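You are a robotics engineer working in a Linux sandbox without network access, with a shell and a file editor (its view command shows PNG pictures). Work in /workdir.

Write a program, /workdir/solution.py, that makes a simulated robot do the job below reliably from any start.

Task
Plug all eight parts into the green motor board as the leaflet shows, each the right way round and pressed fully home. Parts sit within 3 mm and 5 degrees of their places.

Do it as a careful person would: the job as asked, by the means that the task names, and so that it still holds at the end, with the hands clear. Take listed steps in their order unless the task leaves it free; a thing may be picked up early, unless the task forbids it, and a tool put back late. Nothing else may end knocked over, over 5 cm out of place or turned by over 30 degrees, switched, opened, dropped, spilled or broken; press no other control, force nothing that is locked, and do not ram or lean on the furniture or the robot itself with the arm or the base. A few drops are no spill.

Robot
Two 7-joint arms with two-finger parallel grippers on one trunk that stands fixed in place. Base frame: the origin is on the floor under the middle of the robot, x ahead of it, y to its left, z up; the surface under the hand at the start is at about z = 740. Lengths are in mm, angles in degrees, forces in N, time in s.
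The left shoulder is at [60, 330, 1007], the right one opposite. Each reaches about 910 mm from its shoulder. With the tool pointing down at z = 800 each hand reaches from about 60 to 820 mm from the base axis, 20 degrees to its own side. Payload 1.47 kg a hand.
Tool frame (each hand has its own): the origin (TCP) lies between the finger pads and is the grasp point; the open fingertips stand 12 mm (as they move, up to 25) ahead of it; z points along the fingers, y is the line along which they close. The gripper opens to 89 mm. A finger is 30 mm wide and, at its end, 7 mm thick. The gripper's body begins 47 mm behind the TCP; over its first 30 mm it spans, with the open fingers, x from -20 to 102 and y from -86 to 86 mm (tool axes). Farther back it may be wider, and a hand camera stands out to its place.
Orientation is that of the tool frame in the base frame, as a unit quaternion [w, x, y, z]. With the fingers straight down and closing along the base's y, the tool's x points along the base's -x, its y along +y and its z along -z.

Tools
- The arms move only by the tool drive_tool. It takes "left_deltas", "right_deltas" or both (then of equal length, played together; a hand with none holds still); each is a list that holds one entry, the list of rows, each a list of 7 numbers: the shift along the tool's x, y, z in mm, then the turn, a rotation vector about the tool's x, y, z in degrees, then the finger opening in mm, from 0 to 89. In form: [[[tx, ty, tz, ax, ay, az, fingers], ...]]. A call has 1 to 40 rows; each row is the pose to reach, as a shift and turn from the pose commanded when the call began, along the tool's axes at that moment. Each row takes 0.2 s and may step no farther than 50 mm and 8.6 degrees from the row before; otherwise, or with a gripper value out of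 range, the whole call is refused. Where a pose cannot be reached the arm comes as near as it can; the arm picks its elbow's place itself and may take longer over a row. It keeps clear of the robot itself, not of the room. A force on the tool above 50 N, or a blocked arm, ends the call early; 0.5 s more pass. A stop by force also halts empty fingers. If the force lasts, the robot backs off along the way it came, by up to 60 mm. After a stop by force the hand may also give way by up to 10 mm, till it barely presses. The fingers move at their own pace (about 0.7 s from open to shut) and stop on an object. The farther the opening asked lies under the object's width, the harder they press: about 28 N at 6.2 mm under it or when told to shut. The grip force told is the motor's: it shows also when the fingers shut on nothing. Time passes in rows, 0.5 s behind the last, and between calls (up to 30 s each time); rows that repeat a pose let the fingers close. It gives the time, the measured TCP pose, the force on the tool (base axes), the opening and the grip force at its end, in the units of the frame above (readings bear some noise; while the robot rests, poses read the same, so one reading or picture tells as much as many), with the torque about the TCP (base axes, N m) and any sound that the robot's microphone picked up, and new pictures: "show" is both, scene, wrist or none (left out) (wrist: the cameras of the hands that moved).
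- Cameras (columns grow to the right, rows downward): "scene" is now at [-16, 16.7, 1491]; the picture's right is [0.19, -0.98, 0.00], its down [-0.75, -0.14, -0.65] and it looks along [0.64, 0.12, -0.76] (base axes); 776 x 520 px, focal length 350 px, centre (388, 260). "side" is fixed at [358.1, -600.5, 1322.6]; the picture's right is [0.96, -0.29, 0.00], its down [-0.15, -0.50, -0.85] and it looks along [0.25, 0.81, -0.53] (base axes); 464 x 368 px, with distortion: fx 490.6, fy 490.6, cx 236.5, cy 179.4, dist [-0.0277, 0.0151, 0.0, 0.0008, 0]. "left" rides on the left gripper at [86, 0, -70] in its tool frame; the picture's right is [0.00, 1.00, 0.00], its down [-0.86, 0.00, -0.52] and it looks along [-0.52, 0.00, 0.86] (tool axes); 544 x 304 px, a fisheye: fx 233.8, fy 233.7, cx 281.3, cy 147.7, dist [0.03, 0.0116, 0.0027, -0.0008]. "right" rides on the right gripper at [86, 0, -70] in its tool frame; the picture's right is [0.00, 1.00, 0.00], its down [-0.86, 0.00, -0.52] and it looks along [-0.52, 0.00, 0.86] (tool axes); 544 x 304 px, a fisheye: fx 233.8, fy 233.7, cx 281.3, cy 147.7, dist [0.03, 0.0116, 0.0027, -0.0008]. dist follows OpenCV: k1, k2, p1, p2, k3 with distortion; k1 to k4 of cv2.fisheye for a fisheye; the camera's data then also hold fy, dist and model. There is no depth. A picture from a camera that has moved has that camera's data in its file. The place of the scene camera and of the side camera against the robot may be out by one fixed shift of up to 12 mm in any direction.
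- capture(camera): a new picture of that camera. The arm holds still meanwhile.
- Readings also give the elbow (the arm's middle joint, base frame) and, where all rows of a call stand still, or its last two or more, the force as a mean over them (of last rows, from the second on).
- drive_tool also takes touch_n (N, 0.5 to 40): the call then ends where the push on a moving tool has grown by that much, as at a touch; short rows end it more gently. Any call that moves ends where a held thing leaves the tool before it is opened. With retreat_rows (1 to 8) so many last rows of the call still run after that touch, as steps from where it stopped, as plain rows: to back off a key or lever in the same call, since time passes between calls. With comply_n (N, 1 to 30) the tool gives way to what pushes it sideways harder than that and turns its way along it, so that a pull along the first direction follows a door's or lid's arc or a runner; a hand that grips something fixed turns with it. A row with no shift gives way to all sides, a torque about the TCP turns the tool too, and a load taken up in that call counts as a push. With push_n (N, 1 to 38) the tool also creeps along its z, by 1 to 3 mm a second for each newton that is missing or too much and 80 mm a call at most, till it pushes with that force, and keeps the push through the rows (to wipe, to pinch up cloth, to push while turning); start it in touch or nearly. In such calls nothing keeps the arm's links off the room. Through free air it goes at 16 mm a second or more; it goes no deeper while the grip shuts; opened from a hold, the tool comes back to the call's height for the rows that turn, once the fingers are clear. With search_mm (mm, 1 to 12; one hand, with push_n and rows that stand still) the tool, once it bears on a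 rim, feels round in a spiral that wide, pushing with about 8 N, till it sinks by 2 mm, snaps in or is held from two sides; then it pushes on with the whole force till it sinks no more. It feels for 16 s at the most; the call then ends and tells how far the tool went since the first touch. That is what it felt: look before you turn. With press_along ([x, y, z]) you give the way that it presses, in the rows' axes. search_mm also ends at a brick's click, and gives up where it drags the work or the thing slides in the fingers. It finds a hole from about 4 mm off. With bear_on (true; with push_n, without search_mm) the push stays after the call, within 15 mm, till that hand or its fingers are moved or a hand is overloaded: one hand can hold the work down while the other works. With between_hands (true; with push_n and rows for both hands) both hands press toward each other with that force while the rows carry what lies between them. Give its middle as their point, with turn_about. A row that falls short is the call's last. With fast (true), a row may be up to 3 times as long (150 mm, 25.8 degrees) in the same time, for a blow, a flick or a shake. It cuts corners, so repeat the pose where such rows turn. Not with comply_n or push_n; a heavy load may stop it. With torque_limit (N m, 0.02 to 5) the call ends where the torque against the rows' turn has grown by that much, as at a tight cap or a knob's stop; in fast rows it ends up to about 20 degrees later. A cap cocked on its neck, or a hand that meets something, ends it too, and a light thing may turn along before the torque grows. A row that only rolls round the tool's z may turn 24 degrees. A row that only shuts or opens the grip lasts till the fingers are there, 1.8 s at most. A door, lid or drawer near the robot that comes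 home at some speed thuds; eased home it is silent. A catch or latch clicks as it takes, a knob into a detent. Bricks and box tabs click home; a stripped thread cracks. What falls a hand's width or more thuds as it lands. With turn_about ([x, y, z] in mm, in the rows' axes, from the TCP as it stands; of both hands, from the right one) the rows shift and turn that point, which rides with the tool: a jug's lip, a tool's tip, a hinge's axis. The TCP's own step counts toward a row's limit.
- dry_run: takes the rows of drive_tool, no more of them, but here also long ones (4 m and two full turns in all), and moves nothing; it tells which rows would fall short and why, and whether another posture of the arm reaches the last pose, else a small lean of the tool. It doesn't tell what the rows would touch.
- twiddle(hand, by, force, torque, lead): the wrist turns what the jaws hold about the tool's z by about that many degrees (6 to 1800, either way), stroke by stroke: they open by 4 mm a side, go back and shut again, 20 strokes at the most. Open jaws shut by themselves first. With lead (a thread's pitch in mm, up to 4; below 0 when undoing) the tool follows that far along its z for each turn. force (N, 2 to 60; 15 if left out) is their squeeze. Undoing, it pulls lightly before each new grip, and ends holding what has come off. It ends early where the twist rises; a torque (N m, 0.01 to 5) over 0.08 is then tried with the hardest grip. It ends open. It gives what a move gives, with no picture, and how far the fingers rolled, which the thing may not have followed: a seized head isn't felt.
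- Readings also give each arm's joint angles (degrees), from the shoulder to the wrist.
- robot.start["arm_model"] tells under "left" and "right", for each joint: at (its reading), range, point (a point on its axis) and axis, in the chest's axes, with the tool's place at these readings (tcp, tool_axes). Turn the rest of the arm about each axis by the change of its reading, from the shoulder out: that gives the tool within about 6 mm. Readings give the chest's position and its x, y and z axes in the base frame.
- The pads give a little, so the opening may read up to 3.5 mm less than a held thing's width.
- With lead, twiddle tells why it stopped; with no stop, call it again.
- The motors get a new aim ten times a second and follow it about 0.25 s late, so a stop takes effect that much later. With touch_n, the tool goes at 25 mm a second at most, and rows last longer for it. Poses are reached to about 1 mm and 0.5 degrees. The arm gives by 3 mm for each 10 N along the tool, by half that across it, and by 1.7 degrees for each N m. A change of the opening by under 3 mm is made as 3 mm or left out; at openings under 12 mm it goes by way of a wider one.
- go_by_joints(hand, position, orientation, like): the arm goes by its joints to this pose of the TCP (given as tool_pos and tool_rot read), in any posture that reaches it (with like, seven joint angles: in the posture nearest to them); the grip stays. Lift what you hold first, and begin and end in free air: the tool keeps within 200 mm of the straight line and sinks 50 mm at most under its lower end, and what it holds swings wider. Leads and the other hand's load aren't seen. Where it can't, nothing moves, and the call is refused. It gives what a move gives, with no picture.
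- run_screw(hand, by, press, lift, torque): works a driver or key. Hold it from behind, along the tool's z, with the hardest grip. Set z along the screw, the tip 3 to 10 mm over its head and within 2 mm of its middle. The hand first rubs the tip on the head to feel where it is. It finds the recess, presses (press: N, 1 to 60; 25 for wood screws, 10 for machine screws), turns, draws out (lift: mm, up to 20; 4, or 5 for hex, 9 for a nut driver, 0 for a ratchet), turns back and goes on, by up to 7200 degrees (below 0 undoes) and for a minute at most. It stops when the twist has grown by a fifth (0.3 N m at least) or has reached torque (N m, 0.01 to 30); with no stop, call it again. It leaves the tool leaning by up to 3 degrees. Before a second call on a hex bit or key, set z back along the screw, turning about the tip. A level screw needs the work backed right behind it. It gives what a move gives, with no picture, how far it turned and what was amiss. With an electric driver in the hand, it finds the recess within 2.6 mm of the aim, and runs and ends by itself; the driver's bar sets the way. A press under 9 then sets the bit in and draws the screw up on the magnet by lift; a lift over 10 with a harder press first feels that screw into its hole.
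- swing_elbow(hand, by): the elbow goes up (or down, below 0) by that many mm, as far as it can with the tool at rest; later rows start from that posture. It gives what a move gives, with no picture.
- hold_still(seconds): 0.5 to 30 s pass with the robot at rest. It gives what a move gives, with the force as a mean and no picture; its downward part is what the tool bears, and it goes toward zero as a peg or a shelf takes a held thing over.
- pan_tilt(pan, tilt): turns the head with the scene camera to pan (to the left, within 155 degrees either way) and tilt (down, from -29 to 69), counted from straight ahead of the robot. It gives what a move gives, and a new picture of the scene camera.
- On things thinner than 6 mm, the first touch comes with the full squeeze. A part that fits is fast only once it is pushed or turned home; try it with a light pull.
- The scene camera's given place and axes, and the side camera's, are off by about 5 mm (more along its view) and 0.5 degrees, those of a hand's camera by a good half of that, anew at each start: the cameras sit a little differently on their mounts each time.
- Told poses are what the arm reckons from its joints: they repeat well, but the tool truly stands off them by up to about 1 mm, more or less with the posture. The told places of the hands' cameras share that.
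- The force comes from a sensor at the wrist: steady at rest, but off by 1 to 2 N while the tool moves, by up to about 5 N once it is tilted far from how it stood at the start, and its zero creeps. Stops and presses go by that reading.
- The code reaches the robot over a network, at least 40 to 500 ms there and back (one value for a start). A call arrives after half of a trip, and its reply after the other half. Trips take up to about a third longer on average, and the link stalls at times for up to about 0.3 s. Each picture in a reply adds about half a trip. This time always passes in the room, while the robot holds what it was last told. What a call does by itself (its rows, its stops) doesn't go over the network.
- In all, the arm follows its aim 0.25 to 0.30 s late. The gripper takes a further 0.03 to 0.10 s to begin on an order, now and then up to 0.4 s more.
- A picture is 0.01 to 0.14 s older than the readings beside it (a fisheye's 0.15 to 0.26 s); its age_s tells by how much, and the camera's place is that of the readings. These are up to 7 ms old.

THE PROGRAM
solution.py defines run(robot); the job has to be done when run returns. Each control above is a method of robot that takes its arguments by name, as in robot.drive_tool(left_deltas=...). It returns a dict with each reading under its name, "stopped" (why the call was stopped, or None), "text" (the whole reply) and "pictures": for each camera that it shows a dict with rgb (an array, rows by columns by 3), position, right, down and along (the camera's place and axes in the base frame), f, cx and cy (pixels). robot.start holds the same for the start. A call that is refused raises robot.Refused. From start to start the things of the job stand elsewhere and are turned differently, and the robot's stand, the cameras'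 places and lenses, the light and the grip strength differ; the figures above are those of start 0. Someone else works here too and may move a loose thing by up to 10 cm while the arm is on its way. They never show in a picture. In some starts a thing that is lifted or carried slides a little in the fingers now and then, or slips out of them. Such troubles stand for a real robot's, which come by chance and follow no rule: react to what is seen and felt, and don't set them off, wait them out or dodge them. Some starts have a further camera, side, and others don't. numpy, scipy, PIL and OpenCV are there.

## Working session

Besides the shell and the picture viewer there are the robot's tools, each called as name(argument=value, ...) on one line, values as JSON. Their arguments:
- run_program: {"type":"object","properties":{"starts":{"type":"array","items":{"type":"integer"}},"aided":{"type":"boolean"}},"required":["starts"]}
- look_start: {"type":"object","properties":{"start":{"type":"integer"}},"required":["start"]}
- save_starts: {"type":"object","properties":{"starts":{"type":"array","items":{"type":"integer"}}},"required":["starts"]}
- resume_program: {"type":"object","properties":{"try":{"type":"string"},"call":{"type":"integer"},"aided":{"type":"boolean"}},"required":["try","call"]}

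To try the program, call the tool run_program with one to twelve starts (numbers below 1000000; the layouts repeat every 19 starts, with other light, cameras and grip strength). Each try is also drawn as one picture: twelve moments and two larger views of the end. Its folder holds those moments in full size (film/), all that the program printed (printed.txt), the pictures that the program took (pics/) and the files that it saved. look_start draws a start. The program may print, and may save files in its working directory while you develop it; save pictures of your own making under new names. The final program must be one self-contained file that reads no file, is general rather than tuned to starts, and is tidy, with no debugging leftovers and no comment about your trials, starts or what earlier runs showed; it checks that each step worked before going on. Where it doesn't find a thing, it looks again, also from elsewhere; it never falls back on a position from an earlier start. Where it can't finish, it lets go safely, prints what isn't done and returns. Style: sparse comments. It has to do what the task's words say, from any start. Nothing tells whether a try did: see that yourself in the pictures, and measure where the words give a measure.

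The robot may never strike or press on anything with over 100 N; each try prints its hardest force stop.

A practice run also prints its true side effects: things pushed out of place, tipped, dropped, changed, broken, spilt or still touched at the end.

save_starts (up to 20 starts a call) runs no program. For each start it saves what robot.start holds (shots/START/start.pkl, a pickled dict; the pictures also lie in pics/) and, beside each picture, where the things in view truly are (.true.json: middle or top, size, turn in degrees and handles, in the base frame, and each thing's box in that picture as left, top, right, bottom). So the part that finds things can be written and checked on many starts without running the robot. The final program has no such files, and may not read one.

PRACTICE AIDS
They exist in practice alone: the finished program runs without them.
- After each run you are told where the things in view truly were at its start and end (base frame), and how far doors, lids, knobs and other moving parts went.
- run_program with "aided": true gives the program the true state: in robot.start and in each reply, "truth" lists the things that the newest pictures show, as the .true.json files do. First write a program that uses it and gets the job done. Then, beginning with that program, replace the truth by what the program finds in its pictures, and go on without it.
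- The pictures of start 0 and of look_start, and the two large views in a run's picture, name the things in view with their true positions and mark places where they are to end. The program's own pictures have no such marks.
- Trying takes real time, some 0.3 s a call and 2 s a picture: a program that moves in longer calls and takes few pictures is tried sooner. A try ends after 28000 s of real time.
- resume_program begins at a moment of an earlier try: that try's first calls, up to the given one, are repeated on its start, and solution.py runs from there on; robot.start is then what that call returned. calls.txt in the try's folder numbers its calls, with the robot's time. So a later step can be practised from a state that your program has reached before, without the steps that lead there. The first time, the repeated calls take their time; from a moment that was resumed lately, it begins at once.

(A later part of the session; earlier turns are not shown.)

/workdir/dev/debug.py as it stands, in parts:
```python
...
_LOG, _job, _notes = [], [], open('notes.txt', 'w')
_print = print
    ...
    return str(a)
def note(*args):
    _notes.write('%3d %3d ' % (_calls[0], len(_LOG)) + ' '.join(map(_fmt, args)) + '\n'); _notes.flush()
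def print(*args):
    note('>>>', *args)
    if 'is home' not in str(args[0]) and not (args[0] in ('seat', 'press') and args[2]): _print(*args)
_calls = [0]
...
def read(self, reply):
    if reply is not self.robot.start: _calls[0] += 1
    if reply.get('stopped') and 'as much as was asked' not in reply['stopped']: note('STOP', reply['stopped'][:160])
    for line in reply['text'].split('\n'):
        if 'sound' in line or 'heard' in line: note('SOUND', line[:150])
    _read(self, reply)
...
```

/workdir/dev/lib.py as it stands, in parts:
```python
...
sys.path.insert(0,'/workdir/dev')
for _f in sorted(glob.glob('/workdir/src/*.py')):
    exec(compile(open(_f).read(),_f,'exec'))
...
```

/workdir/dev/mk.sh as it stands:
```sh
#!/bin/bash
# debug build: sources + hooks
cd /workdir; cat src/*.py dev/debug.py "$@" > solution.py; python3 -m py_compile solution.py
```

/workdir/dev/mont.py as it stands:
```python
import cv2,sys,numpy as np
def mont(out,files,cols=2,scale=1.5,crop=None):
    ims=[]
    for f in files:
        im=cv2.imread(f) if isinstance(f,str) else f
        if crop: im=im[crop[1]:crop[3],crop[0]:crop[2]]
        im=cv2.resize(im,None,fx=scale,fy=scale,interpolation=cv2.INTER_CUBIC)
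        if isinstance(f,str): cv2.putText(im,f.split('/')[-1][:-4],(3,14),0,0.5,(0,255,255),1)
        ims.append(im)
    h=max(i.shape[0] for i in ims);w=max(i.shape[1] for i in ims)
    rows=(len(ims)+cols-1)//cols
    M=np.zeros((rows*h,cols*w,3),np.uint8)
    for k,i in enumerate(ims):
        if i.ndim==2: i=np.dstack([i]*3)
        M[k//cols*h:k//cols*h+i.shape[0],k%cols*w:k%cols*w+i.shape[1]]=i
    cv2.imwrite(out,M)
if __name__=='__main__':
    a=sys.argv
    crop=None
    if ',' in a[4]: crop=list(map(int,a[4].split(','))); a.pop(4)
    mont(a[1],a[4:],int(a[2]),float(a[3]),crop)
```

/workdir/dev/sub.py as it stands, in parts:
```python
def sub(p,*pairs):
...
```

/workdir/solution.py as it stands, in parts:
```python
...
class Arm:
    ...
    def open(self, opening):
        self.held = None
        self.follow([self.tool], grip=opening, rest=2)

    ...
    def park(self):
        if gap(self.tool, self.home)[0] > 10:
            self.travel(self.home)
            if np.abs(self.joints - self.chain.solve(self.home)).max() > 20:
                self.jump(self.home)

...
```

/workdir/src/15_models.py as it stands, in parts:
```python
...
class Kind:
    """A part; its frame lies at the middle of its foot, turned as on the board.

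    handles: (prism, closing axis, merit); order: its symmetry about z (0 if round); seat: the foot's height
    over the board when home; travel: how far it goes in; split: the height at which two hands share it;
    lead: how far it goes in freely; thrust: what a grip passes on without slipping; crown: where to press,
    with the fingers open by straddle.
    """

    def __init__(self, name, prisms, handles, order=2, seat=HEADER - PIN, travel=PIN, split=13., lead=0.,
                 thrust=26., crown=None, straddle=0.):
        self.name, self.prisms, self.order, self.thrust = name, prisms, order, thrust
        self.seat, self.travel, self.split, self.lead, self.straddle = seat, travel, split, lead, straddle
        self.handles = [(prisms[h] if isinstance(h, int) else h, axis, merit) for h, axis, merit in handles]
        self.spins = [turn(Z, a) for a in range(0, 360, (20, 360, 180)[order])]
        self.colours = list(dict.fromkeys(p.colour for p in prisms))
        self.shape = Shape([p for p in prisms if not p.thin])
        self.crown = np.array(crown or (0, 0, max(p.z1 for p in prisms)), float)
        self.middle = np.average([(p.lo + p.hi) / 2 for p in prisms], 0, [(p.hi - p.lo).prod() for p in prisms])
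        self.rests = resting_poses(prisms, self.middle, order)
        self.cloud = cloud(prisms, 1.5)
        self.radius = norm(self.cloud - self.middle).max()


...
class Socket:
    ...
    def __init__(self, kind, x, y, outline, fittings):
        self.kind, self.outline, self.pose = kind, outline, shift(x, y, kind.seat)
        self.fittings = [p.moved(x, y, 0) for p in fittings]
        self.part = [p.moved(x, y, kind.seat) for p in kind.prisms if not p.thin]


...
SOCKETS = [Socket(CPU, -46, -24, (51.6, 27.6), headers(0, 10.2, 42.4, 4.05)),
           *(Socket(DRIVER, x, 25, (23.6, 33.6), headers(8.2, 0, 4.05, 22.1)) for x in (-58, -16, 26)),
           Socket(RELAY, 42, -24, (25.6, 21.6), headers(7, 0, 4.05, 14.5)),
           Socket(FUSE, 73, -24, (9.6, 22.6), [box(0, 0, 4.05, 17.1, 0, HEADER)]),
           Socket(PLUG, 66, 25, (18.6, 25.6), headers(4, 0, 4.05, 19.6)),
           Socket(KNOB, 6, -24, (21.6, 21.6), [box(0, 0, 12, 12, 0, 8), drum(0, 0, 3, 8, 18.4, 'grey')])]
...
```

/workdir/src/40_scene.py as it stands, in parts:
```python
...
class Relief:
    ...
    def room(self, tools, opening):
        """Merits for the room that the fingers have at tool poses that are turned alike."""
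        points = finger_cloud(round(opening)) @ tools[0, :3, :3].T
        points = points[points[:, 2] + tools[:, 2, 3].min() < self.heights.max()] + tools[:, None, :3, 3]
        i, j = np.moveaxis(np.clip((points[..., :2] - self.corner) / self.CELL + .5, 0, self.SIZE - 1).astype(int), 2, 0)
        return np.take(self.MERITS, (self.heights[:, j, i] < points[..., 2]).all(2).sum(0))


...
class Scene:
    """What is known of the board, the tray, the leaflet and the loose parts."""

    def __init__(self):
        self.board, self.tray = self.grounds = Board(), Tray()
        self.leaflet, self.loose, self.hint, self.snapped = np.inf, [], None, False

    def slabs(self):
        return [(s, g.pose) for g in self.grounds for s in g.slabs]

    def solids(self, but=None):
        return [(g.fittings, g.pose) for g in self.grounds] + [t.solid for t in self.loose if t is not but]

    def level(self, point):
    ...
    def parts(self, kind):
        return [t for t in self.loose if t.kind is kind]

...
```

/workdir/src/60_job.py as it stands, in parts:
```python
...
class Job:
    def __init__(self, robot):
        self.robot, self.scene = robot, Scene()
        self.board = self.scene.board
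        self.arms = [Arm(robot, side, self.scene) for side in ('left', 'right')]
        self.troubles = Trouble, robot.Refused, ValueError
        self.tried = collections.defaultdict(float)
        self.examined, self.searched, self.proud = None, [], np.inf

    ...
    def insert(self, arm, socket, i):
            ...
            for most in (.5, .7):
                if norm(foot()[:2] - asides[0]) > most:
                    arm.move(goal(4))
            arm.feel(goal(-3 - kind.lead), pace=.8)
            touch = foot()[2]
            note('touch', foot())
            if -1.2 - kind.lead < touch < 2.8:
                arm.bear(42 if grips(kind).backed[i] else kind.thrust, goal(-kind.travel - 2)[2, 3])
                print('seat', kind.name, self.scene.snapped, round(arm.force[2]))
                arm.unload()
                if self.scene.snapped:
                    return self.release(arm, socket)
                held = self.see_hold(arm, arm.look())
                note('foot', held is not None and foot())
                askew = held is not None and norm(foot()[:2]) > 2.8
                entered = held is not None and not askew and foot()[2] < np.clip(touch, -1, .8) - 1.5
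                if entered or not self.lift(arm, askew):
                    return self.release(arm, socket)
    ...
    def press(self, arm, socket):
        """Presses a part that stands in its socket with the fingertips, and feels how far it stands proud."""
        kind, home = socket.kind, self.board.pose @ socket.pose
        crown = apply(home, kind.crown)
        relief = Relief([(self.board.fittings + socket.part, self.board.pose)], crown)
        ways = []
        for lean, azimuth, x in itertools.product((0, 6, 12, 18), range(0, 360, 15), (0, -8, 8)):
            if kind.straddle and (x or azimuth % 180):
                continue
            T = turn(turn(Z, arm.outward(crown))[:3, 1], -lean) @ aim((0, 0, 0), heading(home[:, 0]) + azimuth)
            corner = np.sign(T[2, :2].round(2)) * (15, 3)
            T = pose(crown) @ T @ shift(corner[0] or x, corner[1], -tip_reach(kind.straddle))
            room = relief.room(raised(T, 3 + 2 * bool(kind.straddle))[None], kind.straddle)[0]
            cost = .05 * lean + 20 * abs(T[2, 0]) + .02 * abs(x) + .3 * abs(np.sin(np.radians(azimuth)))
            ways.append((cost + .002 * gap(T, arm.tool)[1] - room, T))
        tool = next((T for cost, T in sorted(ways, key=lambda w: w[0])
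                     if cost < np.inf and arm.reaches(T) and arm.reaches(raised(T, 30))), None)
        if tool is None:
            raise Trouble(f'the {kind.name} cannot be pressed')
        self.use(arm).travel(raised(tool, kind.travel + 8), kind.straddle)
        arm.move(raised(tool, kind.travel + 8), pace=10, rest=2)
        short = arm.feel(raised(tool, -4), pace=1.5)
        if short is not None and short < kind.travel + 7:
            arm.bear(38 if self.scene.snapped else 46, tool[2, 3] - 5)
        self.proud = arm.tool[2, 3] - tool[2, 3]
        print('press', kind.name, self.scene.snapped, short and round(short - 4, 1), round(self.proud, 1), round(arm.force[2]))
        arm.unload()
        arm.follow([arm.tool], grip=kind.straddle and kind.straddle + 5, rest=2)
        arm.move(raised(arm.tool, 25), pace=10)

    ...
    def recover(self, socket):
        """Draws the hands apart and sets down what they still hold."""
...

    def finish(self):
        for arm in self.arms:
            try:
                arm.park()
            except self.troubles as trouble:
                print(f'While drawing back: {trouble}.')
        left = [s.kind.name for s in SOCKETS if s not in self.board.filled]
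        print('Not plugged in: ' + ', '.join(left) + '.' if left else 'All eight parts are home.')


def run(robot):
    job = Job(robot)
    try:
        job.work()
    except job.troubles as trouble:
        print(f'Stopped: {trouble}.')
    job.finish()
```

```bash
cd /workdir; cat src/45_reach.py src/50_arm.py src/55_grips.py
```

```text
# ---------------------------------------------------------------- the arms

CRUISE = TABLE + 58


class Chain:
    """An arm's kinematics."""
    EASY = np.array([0., 25, 0, 115, 0, 50, 0])
    MARGINS = np.array([12, 12, 12, 38, 12, 12, 20])

    def __init__(self, start, side):
        model = start['arm_model'][side]
        chest = pose(start['chest position'], np.transpose(start['chest axes']))
        self.at, (self.lo, self.hi) = np.array(model['at']), np.transpose(model['range'])
        self.points, self.axes = apply(chest, model['point']), unit(model['axis'] @ chest[:3, :3].T)
        self.tool = chest @ pose(model['tcp'], Rotation.from_matrix(np.transpose(model['tool_axes'])).as_matrix())
        self.shoulder = self.points[0]

    def forward(self, q):
        """The tool's pose, and each joint's point and axis."""
        T, points, axes = np.eye(4), [], []
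        for p, a, d in zip(self.points, self.axes, q - self.at):
            points.append(apply(T, p))
            axes.append(T[:3, :3] @ a)
            R = cv2.Rodrigues(np.radians(d) * a)[0]
            T = T @ pose(p - R @ p, R)
        return T @ self.tool, np.array(points), np.array(axes)

    def solve(self, goal, spare=1.):
        """Joint angles with the elbow up, or None; spare scales their margins to the ends of their ranges."""
        wrist = apply(goal, (0, 0, -247)) - self.shoulder
        if norm(wrist) > 770 - 40 * spare:
            return None
        for roll in (0,) if goal[2, 2] < -.85 else (0, 35, -35):
            q = self.EASY.copy()
            q[0], q[2] = heading(wrist) * self.axes[0, 2], roll
            T, _, axes = self.forward(q)
            q[6] = np.clip(unstep(goal @ inv(T))[3:] @ axes[6], -150, 150)
            if self.converge(q, goal, spare):
                return q
        return None

    def converge(self, q, goal, spare):
        ease = np.array([1, 1, .15, 1, .7, 1, 1])
        for _ in range(25):
            T, points, axes = self.forward(q)
            error = np.r_[(goal[:3, 3] - T[:3, 3]) / 4, unstep(goal @ inv(T))[3:]]
            if norm(error) < .2:
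                return ((q > self.lo + spare * self.MARGINS).all() and (q < self.hi - spare * 20).all()
                        and points[3:, 2].min() > TABLE + 70 + spare * 20)
            J = np.c_[np.cross(axes, T[:3, 3] - points) * np.pi / 720, axes].T * ease
            d = ease * (J.T @ np.linalg.solve(J @ J.T + .003 * np.eye(6), error))
            q += d * min(1, 25 / np.abs(d).max())
        return False


def to_station(T):
    """Position, swing away from straight down (a rotation vector's x and y), and spin."""
    swing = unit(np.cross(-Z, T[:3, 2])) * angle(-Z, T[:3, 2])
    return np.r_[T[:3, 3], swing[:2], heading((step([0, 0, 0, *-swing]) @ T)[:, 0])]


def from_station(s):
    return step([*s[:5], 0]) @ aim((0, 0, 0), s[5])


class Arm:
    """An arm with its hand camera; held is the part between its fingers, posed in the tool's frame."""

    def __init__(self, robot, side, scene):
        self.robot, self.side, self.scene = robot, side, scene
        self.sign = 1 if side == 'left' else -1
        self.camera, self.chain = Camera(), Chain(robot.start, side)
        self.home = aim((370, self.sign * 470, 940), 0)
        self.grip, self.held, self.width = 89., None, 0.
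        self.read(robot.start)
        self.tare = self.force

    def read(self, reply):
        w, x, y, z = reply[self.side + '_tool_rot']
        self.tool = pose(reply[self.side + '_tool_pos'], Rotation.from_quat([x, y, z, w]).as_matrix())
        self.force = np.array(reply[self.side + '_wrist_force'])
        self.opening = reply[self.side + '_gripper_width']
        self.joints = np.array(reply[self.side + '_joint angles'])
        self.reply = reply
        self.scene.snapped |= 'snap' in str(reply.get('heard'))
        if self.held and self.opening < max(self.width - 4, 2):
            kind, self.held = self.held.kind, None
            self.scene.hint = self.tool[:3, 3].copy()
            raise Trouble(f'the {kind.name} slipped out')

    def distance(self, point):
        return norm((point - self.chain.shoulder)[:2])

    def outward(self, point):
        return heading(point - self.chain.shoulder)

    def crosses(self, point, spare):
        """Whether the point lies too near the other arm."""
        return self.sign * point[1] < (.2 * spare - .8) * point[0]

    def reaches(self, T, spare=1.):
        hand = apply(T, HAND_CLOUD)
        return (hand[:, 2].min() > CRUISE - 12 + 8 * spare and self.scene.clear(hand, 20 * spare)
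                and not self.crosses(T[:3, 3], spare) and self.chain.solve(T, spare) is not None)

    def follow(self, path, grip=None, pace=25., rest=0, **how):
        """Goes through the poses at pace mm a row; tells whether it got there without a stop."""
        self.grip = self.grip if grip is None else float(np.clip(grip, 0, 89))
        poses = []
        for A, B in zip([self.tool, *path], path):
            far, turned = gap(A, B)
            n = int(max(far / pace, turned / 7.5)) + 1
            poses += [blend(A, B, (k + 1) / n) for k in range(n)]
        poses += poses[-1:] * rest
        while poses:
            rows = list(itertools.takewhile(lambda d: norm(d[3:]) < 170,
                                            (unstep(inv(self.tool) @ T) for T in poses[:40])))
            poses = poses[len(rows):]
            self.read(self.robot.drive_tool(
                **{self.side + '_deltas': [[[*map(float, d), self.grip] for d in rows]]}, **how))
            if self.reply['stopped'] or poses and not close(poses[0], self.tool, pace + 9, 8.5):
                return False
        return close(path[-1], self.tool, 3.5, 2.5)

    def move(self, goal, **how):
        if not self.follow([goal], **how) and (self.reply['stopped'] or not self.follow([goal], **how)):
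            raise Trouble(f'the {self.side} hand was held up')

    def feel(self, goal, pace=2.):
        """Goes from free air toward goal until it touches something; gives how far it stayed short."""
        self.tare = self.force
        self.follow([goal], pace=pace, touch_n=3.)
        return gap(self.tool, goal)[0] if self.reply['stopped'] else None

    def bear(self, newtons, floor=-np.inf):
        """Brings the downward push to newtons in small steps, with little force to the sides, or sinks to floor."""
        inward = unit((self.chain.shoulder - self.tool[:3, 3]) * (1, 1, 0))
        for _ in range(35):
            force = self.force - self.tare
            if abs(newtons - force[2]) < 1.5 or self.tool[2, 3] < floor:
                break
            down = np.clip(.7 * (newtons - force[2]), -8, 4 if force[2] < 20 else 2.5)
            self.follow([pose((.28 * inward - Z) * down + .4 * force * (1, 1, 0)) @ self.tool], pace=1.5)
            note('  bear', down, self.tool[:3, 3], self.force - self.tare)
            if self.reply['stopped']:
                break

    def unload(self):
        if (self.force - self.tare)[2] > 3:
            self.bear(1)

    def open(self, opening):
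        self.held = None
        self.follow([self.tool], grip=opening, rest=2)

    def look(self):
        self.follow([self.tool], rest=1, show='wrist')
        return View(self.reply['pictures'][self.side], self.tool, self.opening, self.camera)

    def jump(self, goal):
        x, y, z, w = Rotation.from_matrix(goal[:3, :3]).as_quat()
        like = self.chain.solve(goal, .4)
        self.read(self.robot.go_by_joints(hand=self.side, position=goal[:3, 3].tolist(), orientation=[w, x, y, z],
                                          **({} if like is None else {'like': like.tolist()})))

    def lifted(self, T):
        """T, raised so far that the hand and its load pass over everything."""
        points = [p.corners for p in fingers(self.opening) + fingers(self.width if self.held else self.grip) + HAND]
        if self.held:
            points.append(apply(self.held.pose, self.held.kind.cloud))
        return raised(T, max(0, CRUISE - apply(T, np.concatenate(points))[:, 2].min()))

    def route(self, goal):
        """A low way to goal that keeps off the leaflet and turns the wrist the way its range allows."""
        target = self.chain.solve(goal, .4)
        if target is None:
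            raise Trouble(f'a pose is out of the {self.side} hand\'s reach')
        spins = [to_station(self.chain.forward(q)[0])[5] for q in np.linspace(self.joints, target, 16)]
        a, b = to_station(self.tool), to_station(goal)
        b[5] += 360 * round((a[5] + wrap(np.diff(spins)).sum() - b[5]) / 360)
        aside = np.r_[450, (a[1:3] + b[1:3]) / 2]
        for stations in ([a, b], [a, np.r_[aside, a[3:]], np.r_[aside, b[3:]], b]):
            path = []
            for s, t in zip(stations, stations[1:]):
                n = int(max(norm(t[:3] - s[:3]) / 29, norm(t[3:] - s[3:]) / 7)) + 1
                path += [self.lifted(from_station(u)) for u in np.linspace(s, t, n + 1)[1:]]
            if all(self.scene.clear(apply(T, HAND_CLOUD), 8) for T in path):
                break
        return path

    def travel(self, goal, grip=None):
        """Goes up, across, and to goal or as near over it as is safe."""
        if self.lifted(self.tool)[2, 3] > self.tool[2, 3] + 2:
            self.move(self.lifted(self.tool), pace=12)
        self.grip = self.grip if grip is None else grip
        path = self.route(goal)
        if not self.follow(path, pace=35) and (gap(self.tool, path[-1])[0] > 15 or not self.follow(path[-1:])):
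            self.move(raised(self.tool, max(0, TABLE + 160 - self.tool[2, 3])))
            self.jump(raised(goal, max(0, TABLE + 160 - goal[2, 3])))
            self.move(path[-1])

    def park(self):
        if gap(self.tool, self.home)[0] > 10:
            self.travel(self.home)
            if np.abs(self.joints - self.chain.solve(self.home)).max() > 20:
                self.jump(self.home)

    def watch(self, point, azimuth, lean=0., distance=145.):
        """A picture of point, with the camera turned by azimuth from the outward way; None if out of reach."""
        outward = self.outward(point)
        T = aim((0, 0, 0), outward + azimuth, lean)
        T = pose(point - apply(T @ CAMERA, (0, 0, distance))) @ T
        for back in (0, 20, 40, 65, 90):
            goal = self.lifted(pose(turn(Z, outward)[:3, 0] * -back) @ T)
            if self.reaches(goal):
                self.travel(goal, None if self.held else 89)
                return self.look()
        return None

    def views(self, point, distance=145.):
        """Pictures of point from three sides, beginning with the side where the camera is."""
        way = -1 if wrap(heading(self.tool[:, 0]) - self.outward(point)) > 0 else 1
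        views = []
        for azimuth, lean in ((-75, 0), (0, 20), (75, 0), (125, 0), (-125, 0)):
            if len(views) < 3:
                views += filter(None, [self.watch(point, way * azimuth, lean, distance)])
        return views


# ---------------------------------------------------------------- choosing grips

SLACK = 6.


class Grips:
    """The ways to hold a kind, as tool poses in its frame; those of a family are turned alike."""

    def __init__(self, kind):
        self.kind, self.families, rows = kind, [], []
        for (handle, axis, merit), side, roll in itertools.product(kind.handles, (1, -1), range(0, 360, 10)):
            ahead = turn(axis, roll)[:3, :3] @ (-Z if axis[2] == 0 else X)
            frame = pose((handle.lo + handle.hi) / 2, np.c_[np.cross(side * axis, ahead), side * axis, ahead])
            family = list(self.family(handle, frame, merit))
            if family:
                self.families.append(np.arange(len(family)) + len(rows))
                rows += family
        self.poses, self.width, self.merit, self.backed, off_centre, low, high = map(np.array, zip(*rows))
        lean = np.degrees(np.arccos(np.clip(-self.poses[:, 2, 2], -1, 1)))
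        self.seating = np.where((lean < 25) & (off_centre < 5.5), .3 * self.backed - .035 * lean - .03 * off_centre, -np.inf)
        self.lower = (lean > 85) & (high < kind.split - 1)
        self.upper = (lean < 25) & (low > kind.split + 1)

    def family(self, handle, frame, merit):
        kind, back = self.kind, inv(frame)
        face, body, middle = apply(back, cloud([handle], 1)), apply(back, kind.cloud), apply(back, kind.middle)
        width = np.ptp(face[:, 1])
        face = face[face[:, 1] > width / 2 - .01][:, ::2]
        wider = body[np.abs(body[:, 1]) > width / 2 + .7][:, ::2]
        for x, z in itertools.product(np.arange(-21, 22, 1.5), face[:, 1].min() + np.arange(2, 13, 1)):
            pad = face[(np.abs(face[:, 0] - x) < 14.3) & (face[:, 1] < z - .9)]
            if len(pad) < 6 or ((np.abs(wider[:, 0] - x) < 16.5) & (wider[:, 1] < z + 1.3)).any():
                continue
            centre = pad.mean(0)
            overhang = np.clip(abs(centre[0] - x) - 11, 0, None)
            score = (min(norm(pad.std(0)) / 4.6, 1) + np.interp(z - pad[:, 1].min(), (0, 7, 11), (0, 1, 1.05)) + merit
                     - .1 * overhang - .015 * (abs(x - middle[0]) + norm(centre - middle[::2])))
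            tips = apply(frame, [(x - 15, 0, z), (x + 15, 0, z)])[:, 2]
            under = wider[(np.abs(wider[:, 0] - x) < 13) & (wider[:, 1] < z + 2.4)]
            yield (frame @ shift(x, 0, z - tip_reach(width)), width, score, len(under) > 0,
                   norm(apply(frame, (centre[0], 0, centre[1]))[:2]), tips.min(), tips.max())

    def options(self, arm, T, relief, among=True, spare=1.):
        """For each grip of a part at T: its merit there (-inf if it can't be had), and the tool's pose."""
        merit, best = np.full(len(self.poses), -np.inf), np.zeros_like(self.poses)
        among = np.broadcast_to(among, merit.shape)
        for spin, rows in itertools.product(self.kind.spins, self.families):
            rows = rows[among[rows]]
            tools = T @ spin @ self.poses[rows]
            if not len(rows) or angle(tools[0, :3, 2], -Z) > 36:
                continue
            room = relief.room(tools, self.width[rows[0]] + SLACK)
            tool = tools[np.argmax(room + self.merit[rows])]
            if np.isfinite(room).any() and arm.reaches(tool, spare) and arm.reaches(tool @ shift(z=-40), spare):
                twist = abs(wrap(heading(tool[:, 0]) - arm.outward(tool[:3, 3])))
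                room -= .008 * angle(tool[:3, 2], -Z) + .004 * max(twist - 100, 0) + .0005 * twist
                room -= .002 * max(arm.distance(tool[:3, 3]) - 670, 0)
                better = room > merit[rows]
                merit[rows[better]], best[rows[better]] = room[better], tools[better]
        return merit, best

    def kin(self, i):
        """Which grips are of grip i's family."""
        return np.isin(np.arange(len(self.poses)), next(rows for rows in self.families if i in rows))

    def leaders(self, merit, count):
        """The best grip of each of the best families."""
        best = [rows[merit[rows].argmax()] for rows in self.families]
        return sorted((i for i in best if np.isfinite(merit[i])), key=lambda i: -merit[i])[:count]

    def clash(self, giver, taker):
        """Whether two hands with these grips would meet, also while the taker looks from either side."""
        back = inv(self.poses[giver]) @ self.poses[taker]
        digits = finger_cloud(round(self.width[taker] + SLACK))
        for offset in (np.eye(4), *TAKER_VIEWS):
            for points, margin in ((digits, 1), (HAND_CLOUD, 10)):
                points = apply(back @ offset, points)
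                if (any(p.outside(points).min() < margin for p in fingers(self.width[giver] + SLACK))
                        or any(p.outside(points).min() < 10 for p in HAND)):
                    return True
        return False


grips = functools.cache(Grips)
TAKER_VIEWS = shift(0, -40, -40), shift(0, 40, -40), shift(0, 0, -25)
ATTITUDES = np.array([from_station([0, 0, 0, *(tilt * turn(Z, way)[:2, 0]), spin])
                      for tilt in range(0, 91, 15) for way in range(0, 360, 20 if tilt else 360)
                      for spin in range(0, 360, 20)])


def meeting(giver, taker, give, take):
    """A pose for a part in the air where two arms can have these grips on it, or None."""
    parts = ATTITUDES @ inv(take)
    strain = 0
    for arm, tools in ((giver, parts @ give), (taker, parts @ take)):
        strain += np.arccos(tools[:, :3, 2] @ unit(np.array([.45, -.5 * arm.sign, -.74]))) ** 2
        strain += .3 * np.clip(-tools[:, 2, 0], 0, 1) ** 2 - .1 * tools[:, 0, 0]
    for high, i in itertools.product((70, 110, 160), np.argsort(strain)[:40]):
        T = pose((430, 40 * giver.sign, TABLE + high), parts[i, :3, :3])
        needed = [(giver, T @ give), (taker, T @ take), (giver, T @ give @ shift(z=-70)),
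                  (taker, T @ take @ shift(z=-170)), *((taker, T @ take @ v) for v in TAKER_VIEWS[:2])]
        if all(arm.reaches(tool) for arm, tool in needed):
            return T
    return None
```

```bash
for i in $(seq 1 50); do [ -f /tmp/bash_jobs.1000/9e5a231b5cd6/rc ] && break; sleep 10; done; cat /tmp/bash_jobs.1000/9e5a231b5cd6/stdout; cat /tmp/bash_jobs.1000/9e5a231b5cd6/waiter; ps aux | grep reg.py | grep -v grep
```

```text
bad 0 of 106 {'processor module': [0.88, 0.89, 0.89], 'fuse': [0.52, 0.54, 0.75], 'motor driver': [0.55, 0.59, 0.66], 'relay': [1.06, 1.09, 1.17], 'terminal plug': [0.77, 0.77, 0.83], 'speed knob': [0.46, 0.48, 0.63]}
021_start6 16 processor module [-0.9  0.2  3.8 -1.1  8.9 -0.1] 1.09 9
021_start6 19 processor module [-0.   0.   3.6 -0.7  7.7 -0. ] 1.13 8
{'processor module': (4, np.float64(1.13)), 'motor driver': (12, np.float64(0.66)), 'relay': (4, np.float64(1.25)), 'fuse': (4, np.float64(1.01)), 'terminal plug': (4, np.float64(0.57)), 'speed knob': (4, np.float64(0.8))}
026_start21 21 right motor driver 49.9 ['FALSE motor driver [661. -28. 764.] 0.33']
bad 1 of 82 {'processor module': [0.83, 0.86, 0.9], 'motor driver': [0.47, 0.56, 0.67], 'terminal plug': [0.55, 0.68, 0.82], 'fuse': [0.61, 0.62, 0.97], 'relay': [0.89, 1.05, 1.15], 'speed knob': [0.59, 0.61, 0.71]}
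2848 (bash) R 818 818 818 0 -1 4194368 105 0 0 0 0 0 0 0 20 0 1 0 1029780 6004736 729 18446744073709551615 94268063657984 94268064381193 140732133763584 0 0 0 0 3670016 1132560123 0 0 0 17 1 0 0 0 0 0 94268064573168 94268064597112 94268333617152 140732133764222 140732133764237 140732133764237 140732133765102 0
```

```bash
cd /workdir; cat dev/sub.py; awk 'length>120 {print FILENAME": "FNR": "length}' src/*.py; grep -n "note(" src/*.py | wc -l; cat dev/final.py
```

```text
def sub(p,*pairs):
    p='/workdir/src/'+p; s=open(p).read()
    for a,b in pairs:
        if isinstance(a,tuple):
            i=s.index(a[0]); j=s.index(a[1],i) if a[1] else len(s); s=s[:i]+b+s[j:]
        else:
            assert a in s,(p,a); s=s.replace(a,b)
    open(p,'w').write(s)
src/40_scene.py: 89: 121
src/55_grips.py: 22: 125
src/60_job.py: 410: 127
13
from lib import *
# last true tilt / height of every part seen on the board
for run in sys.argv[1:]:
    try: d=pickle.load(open(f'/workdir/runs/{run}/log.pkl','rb'))
    except FileNotFoundError: continue
    B=d['log'][-1]['board']; out={}
    for e in d['log']:
        for t in e['truth'] or []:
            for i,s in enumerate(SOCKETS):
                if t['name']==s.kind.name and norm((apply(B,s.pose[:3,3])-t['centre'])[:2])<6 and t['centre'][2]<780: out[i]=f"{t['centre'][2]:.0f}/{t.get('tilt',0)}"
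    print(run,' '.join(out.get(i,'-') for i in range(8)))
```

```bash
cd /workdir; cp -r src /tmp/src_before_tidy; cat > /tmp/e.py <<'E'
import sys; sys.path.insert(0,'dev')
from sub import sub
sub('40_scene.py',
("""        i, j = np.moveaxis(np.clip((points[..., :2] - self.corner) / self.CELL + .5, 0, self.SIZE - 1).astype(int), 2, 0)
        return np.take(self.MERITS, (self.heights[:, j, i] < points[..., 2]).all(2).sum(0))
""","""        cells = np.clip((points[..., :2] - self.corner) / self.CELL + .5, 0, self.SIZE - 1).astype(int)
        return np.take(self.MERITS, (self.heights[:, cells[..., 1], cells[..., 0]] < points[..., 2]).all(2).sum(0))
"""),
("""    \"\"\"What is known of the board, the tray, the leaflet and the loose parts.\"\"\"
""","""    \"\"\"What is known of the board, the tray, the leaflet and the loose parts.

    hint: where the part in work was last let go or seen; snapped: whether it has been heard to snap in.
    \"\"\"
"""))
sub('55_grips.py',
("""        self.seating = np.where((lean < 25) & (off_centre < 5.5), .3 * self.backed - .035 * lean - .03 * off_centre, -np.inf)
""","""        self.seating = np.where((lean < 25) & (off_centre < 5.5),
                                .3 * self.backed - .035 * lean - .03 * off_centre, -np.inf)
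"""),
("""    \"\"\"The ways to hold a kind, as tool poses in its frame; those of a family are turned alike.\"\"\"
""","""    \"\"\"The ways to hold a kind, as tool poses in its frame; those of a family are turned alike.

    backed: the fingertips bear on a ledge; seating: the merit for putting the part in;
    lower, upper: fit for giving it to the other hand, and for taking it.
    \"\"\"
"""))
sub('15_models.py',
(("""    \"\"\"A part; its frame lies""","""    def __init__(self, name, prisms"""),
"""    \"\"\"A kind of part; its frame lies at the middle of its foot, turned as on the board.

    handles: (prism, closing axis, merit)
    order: its symmetry about z (0 if round)
    seat: the foot's height over the board when home
    travel: how far it goes in, of which lead goes freely
    split: the height at which two hands share it
    thrust: the push that a grip passes on without slipping
    crown: where the fingertips press it, open by straddle
    \"\"\"

"""))
sub('60_job.py',
("""                print('seat', kind.name, self.scene.snapped, round(arm.force[2]))
""","""                note('seat', kind.name, self.scene.snapped, round(arm.force[2]))
"""),
("""        print('press', kind.name, self.scene.snapped, short and round(short - 4, 1), round(self.proud, 1), round(arm.force[2]))
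""","""        note('press', kind.name, self.scene.snapped, short and round(short - 4, 1), self.proud, round(arm.force[2]))
"""),
("self.troubles = Trouble, robot.Refused, ValueError","self.troubles = Trouble, robot.Refused, ValueError, cv2.error"),
(("    def finish(self):","def run(robot)"),
"""    def finish(self):
        left = [s for s in SOCKETS if s not in self.board.filled]
        if any(arm.held for arm in self.arms):
            self.recover(left[0])
        for arm in self.arms:
            try:
                arm.park()
            except self.troubles as trouble:
                print(f'While drawing back: {trouble}.')
        print(f'Not plugged in: {", ".join(s.kind.name for s in left)}.' if left else 'All eight parts are home.')


"""))
s=open('dev/debug.py').read()
s=s.replace("""    _notes.write('%3d %3d ' % (_calls[0], len(_LOG)) + ' '.join(map(_fmt, args)) + '\\n'); _notes.flush()
""","""    _notes.write('%3d %3d ' % (_calls[0], len(_LOG)) + ' '.join(map(_fmt, args)) + '\\n'); _notes.flush()
    if args[0] in ('seat', 'press') and not args[2]: _print(*map(_fmt, args))
""").replace(" and not (args[0] in ('seat', 'press') and args[2])","")
open('dev/debug.py','w').write(s)
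E
python3 /tmp/e.py
cat > dev/release.py <<'E'
import glob,re,sys,ast
s='\n\n\n'.join(open(f).read().strip('\n') for f in sorted(glob.glob('/workdir/src/*.py')))+'\n'
s=s.replace('def note(*args):\n    pass\n\n\n','')
s=re.sub(r'^ *note\(.*\n','',s,flags=re.M)
s=re.sub(r'\n{4,}','\n\n\n',s)
ast.parse(s); assert 'note' not in s
open(sys.argv[1] if len(sys.argv)>1 else '/workdir/solution.py','w').write(s)
print(len(s.split('\n')),'lines; longest',max(map(len,s.split('\n'))))
E
python3 dev/release.py /tmp/rel.py; python3 - <<'E'
import ast,collections,re
s=open('/tmp/rel.py').read(); t=ast.parse(s)
names=collections.Counter()
for n in ast.walk(t):
    if isinstance(n,ast.Name) and isinstance(n.ctx,ast.Load): names[n.id]+=1
    if isinstance(n,ast.Attribute) and isinstance(n.ctx,ast.Load): names[n.attr]+=1
for n in ast.walk(t):
    if isinstance(n,(ast.FunctionDef,ast.ClassDef)) and not names[n.name] and not n.name.startswith('__'): print('unused def',n.name)
    if isinstance(n,ast.Name) and isinstance(n.ctx,ast.Store) and not names[n.id] and n.id!='_': print('unused name',n.id,n.lineno)
    if isinstance(n,ast.Attribute) and isinstance(n.ctx,ast.Store) and not names[n.attr]: print('unused attr',n.attr,n.lineno)
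for f in ast.walk(t):
    if isinstance(f,ast.FunctionDef):
        loads={n.id for n in ast.walk(f) if isinstance(n,ast.Name) and isinstance(n.ctx,ast.Load)}
        st={n.id for n in ast.walk(f) if isinstance(n,ast.Name) and isinstance(n.ctx,ast.Store)}|{a.arg for a in f.args.args}
        u=st-loads-{'_','self'}
        if u: print('local unused',f.name,u)
E
dev/mk.sh; ls -la solution.py
```

```text
1765 lines; longest 120
unused def run
unused name KINDS 274
-rw-r--r-- 1 agent agent 87839 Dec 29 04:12 solution.py
```

```bash
cd /workdir; grep -n KINDS -r src dev/*.py | head; sed -i '/^KINDS = /d' src/15_models.py; cat dev/lib.py | head -30
```

```text
src/15_models.py:76:KINDS = [CPU, DRIVER, RELAY, FUSE, PLUG, KNOB]
dev/lib.py:24:KIND={k.name:k for k in KINDS}
dev/show.py:4:    run,n,name=a.split(','); n=int(n); kind=[k for k in KINDS if name in k.name][0]
dev/t.py:4:for kind in KINDS:
dev/t.py:11:    sc.loose=[Thing([k for k in KINDS if k.name==n][0],P) for n,P in L]
dev/t2.py:6:sc.loose=[Thing([k for k in KINDS if k.name==n][0],P) for n,P in L if n in('fuse','terminal plug','speed knob')]
dev/x_base.py:9:    sc.loose = [Thing([k for k in KINDS if k.name == name][0], T) for name, T in e['loose']]
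dev/x_press.py:9:    sc.loose = [Thing([k for k in KINDS if k.name == name][0], T) for name, T in e['loose']]
dev/x_wig.py:9:    sc.loose = [Thing([k for k in KINDS if k.name == name][0], T) for name, T in e['loose']]
import glob,pickle,sys,os
sys.path.insert(0,'/workdir/dev')
for _f in sorted(glob.glob('/workdir/src/*.py')):
    exec(compile(open(_f).read(),_f,'exec'))
from mont import mont
os.chdir('/workdir')
np.set_printoptions(precision=2,suppress=True,linewidth=170)
def crop(view,c,half=(60,48),k=4,gamma=.7):
    c=np.round(c).astype(int)
    im=cv2.copyMakeBorder(view.rgb[...,::-1],200,200,200,200,0)[c[1]+200-half[1]:c[1]+200+half[1],c[0]+200-half[0]:c[0]+200+half[0]]
    im=cv2.resize((255*(im/255.)**gamma).astype(np.uint8),None,fx=k,fy=k,interpolation=cv2.INTER_CUBIC)
    def dots(uv,col):
        for u in (uv-c+half+.5)*k-.5: cv2.circle(im,(int(u[0]*16),int(u[1]*16)),16,col,-1,cv2.LINE_AA,4)
    return im,dots
def load12(s):
    log=pickle.load(open(f'/workdir/runs/012_start{s}/log.pkl','rb')); out=[]; cams={}
    for side in ('left','right'):
        cams[side]=Camera()
        sup=calibrate(cams[side],[View(e[2],e[3],e[4],cams[side]) for e in log if e[0]==side and e[1]=='fingers'])
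        cams[side].sup=sup
    for e in log:
        v=View(e[2],e[3],e[4],cams[e[0]]); v.tag,v.side,v.truth=e[1],e[0],e[5]; out.append(v)
    return out,cams
KIND={k.name:k for k in KINDS}
def load(run):
    d=pickle.load(open(f'/workdir/runs/{run}/log.pkl','rb')); cams={}
    for s,(e,w) in d['cams'].items(): cams[s]=Camera(e); cams[s].white=w
    class L(dict):
        def __missing__(self,n):
            e=d['log'][n-1]
```

```bash
cd /workdir; sed -i 's/^KIND={k.name:k for k in KINDS}/KINDS=[CPU, DRIVER, RELAY, FUSE, PLUG, KNOB]; KIND={k.name:k for k in KINDS}/' dev/lib.py; echo 'KINDS = [CPU, DRIVER, RELAY, FUSE, PLUG, KNOB]' >> dev/debug.py; dev/mk.sh
```

```text
(no output)
```

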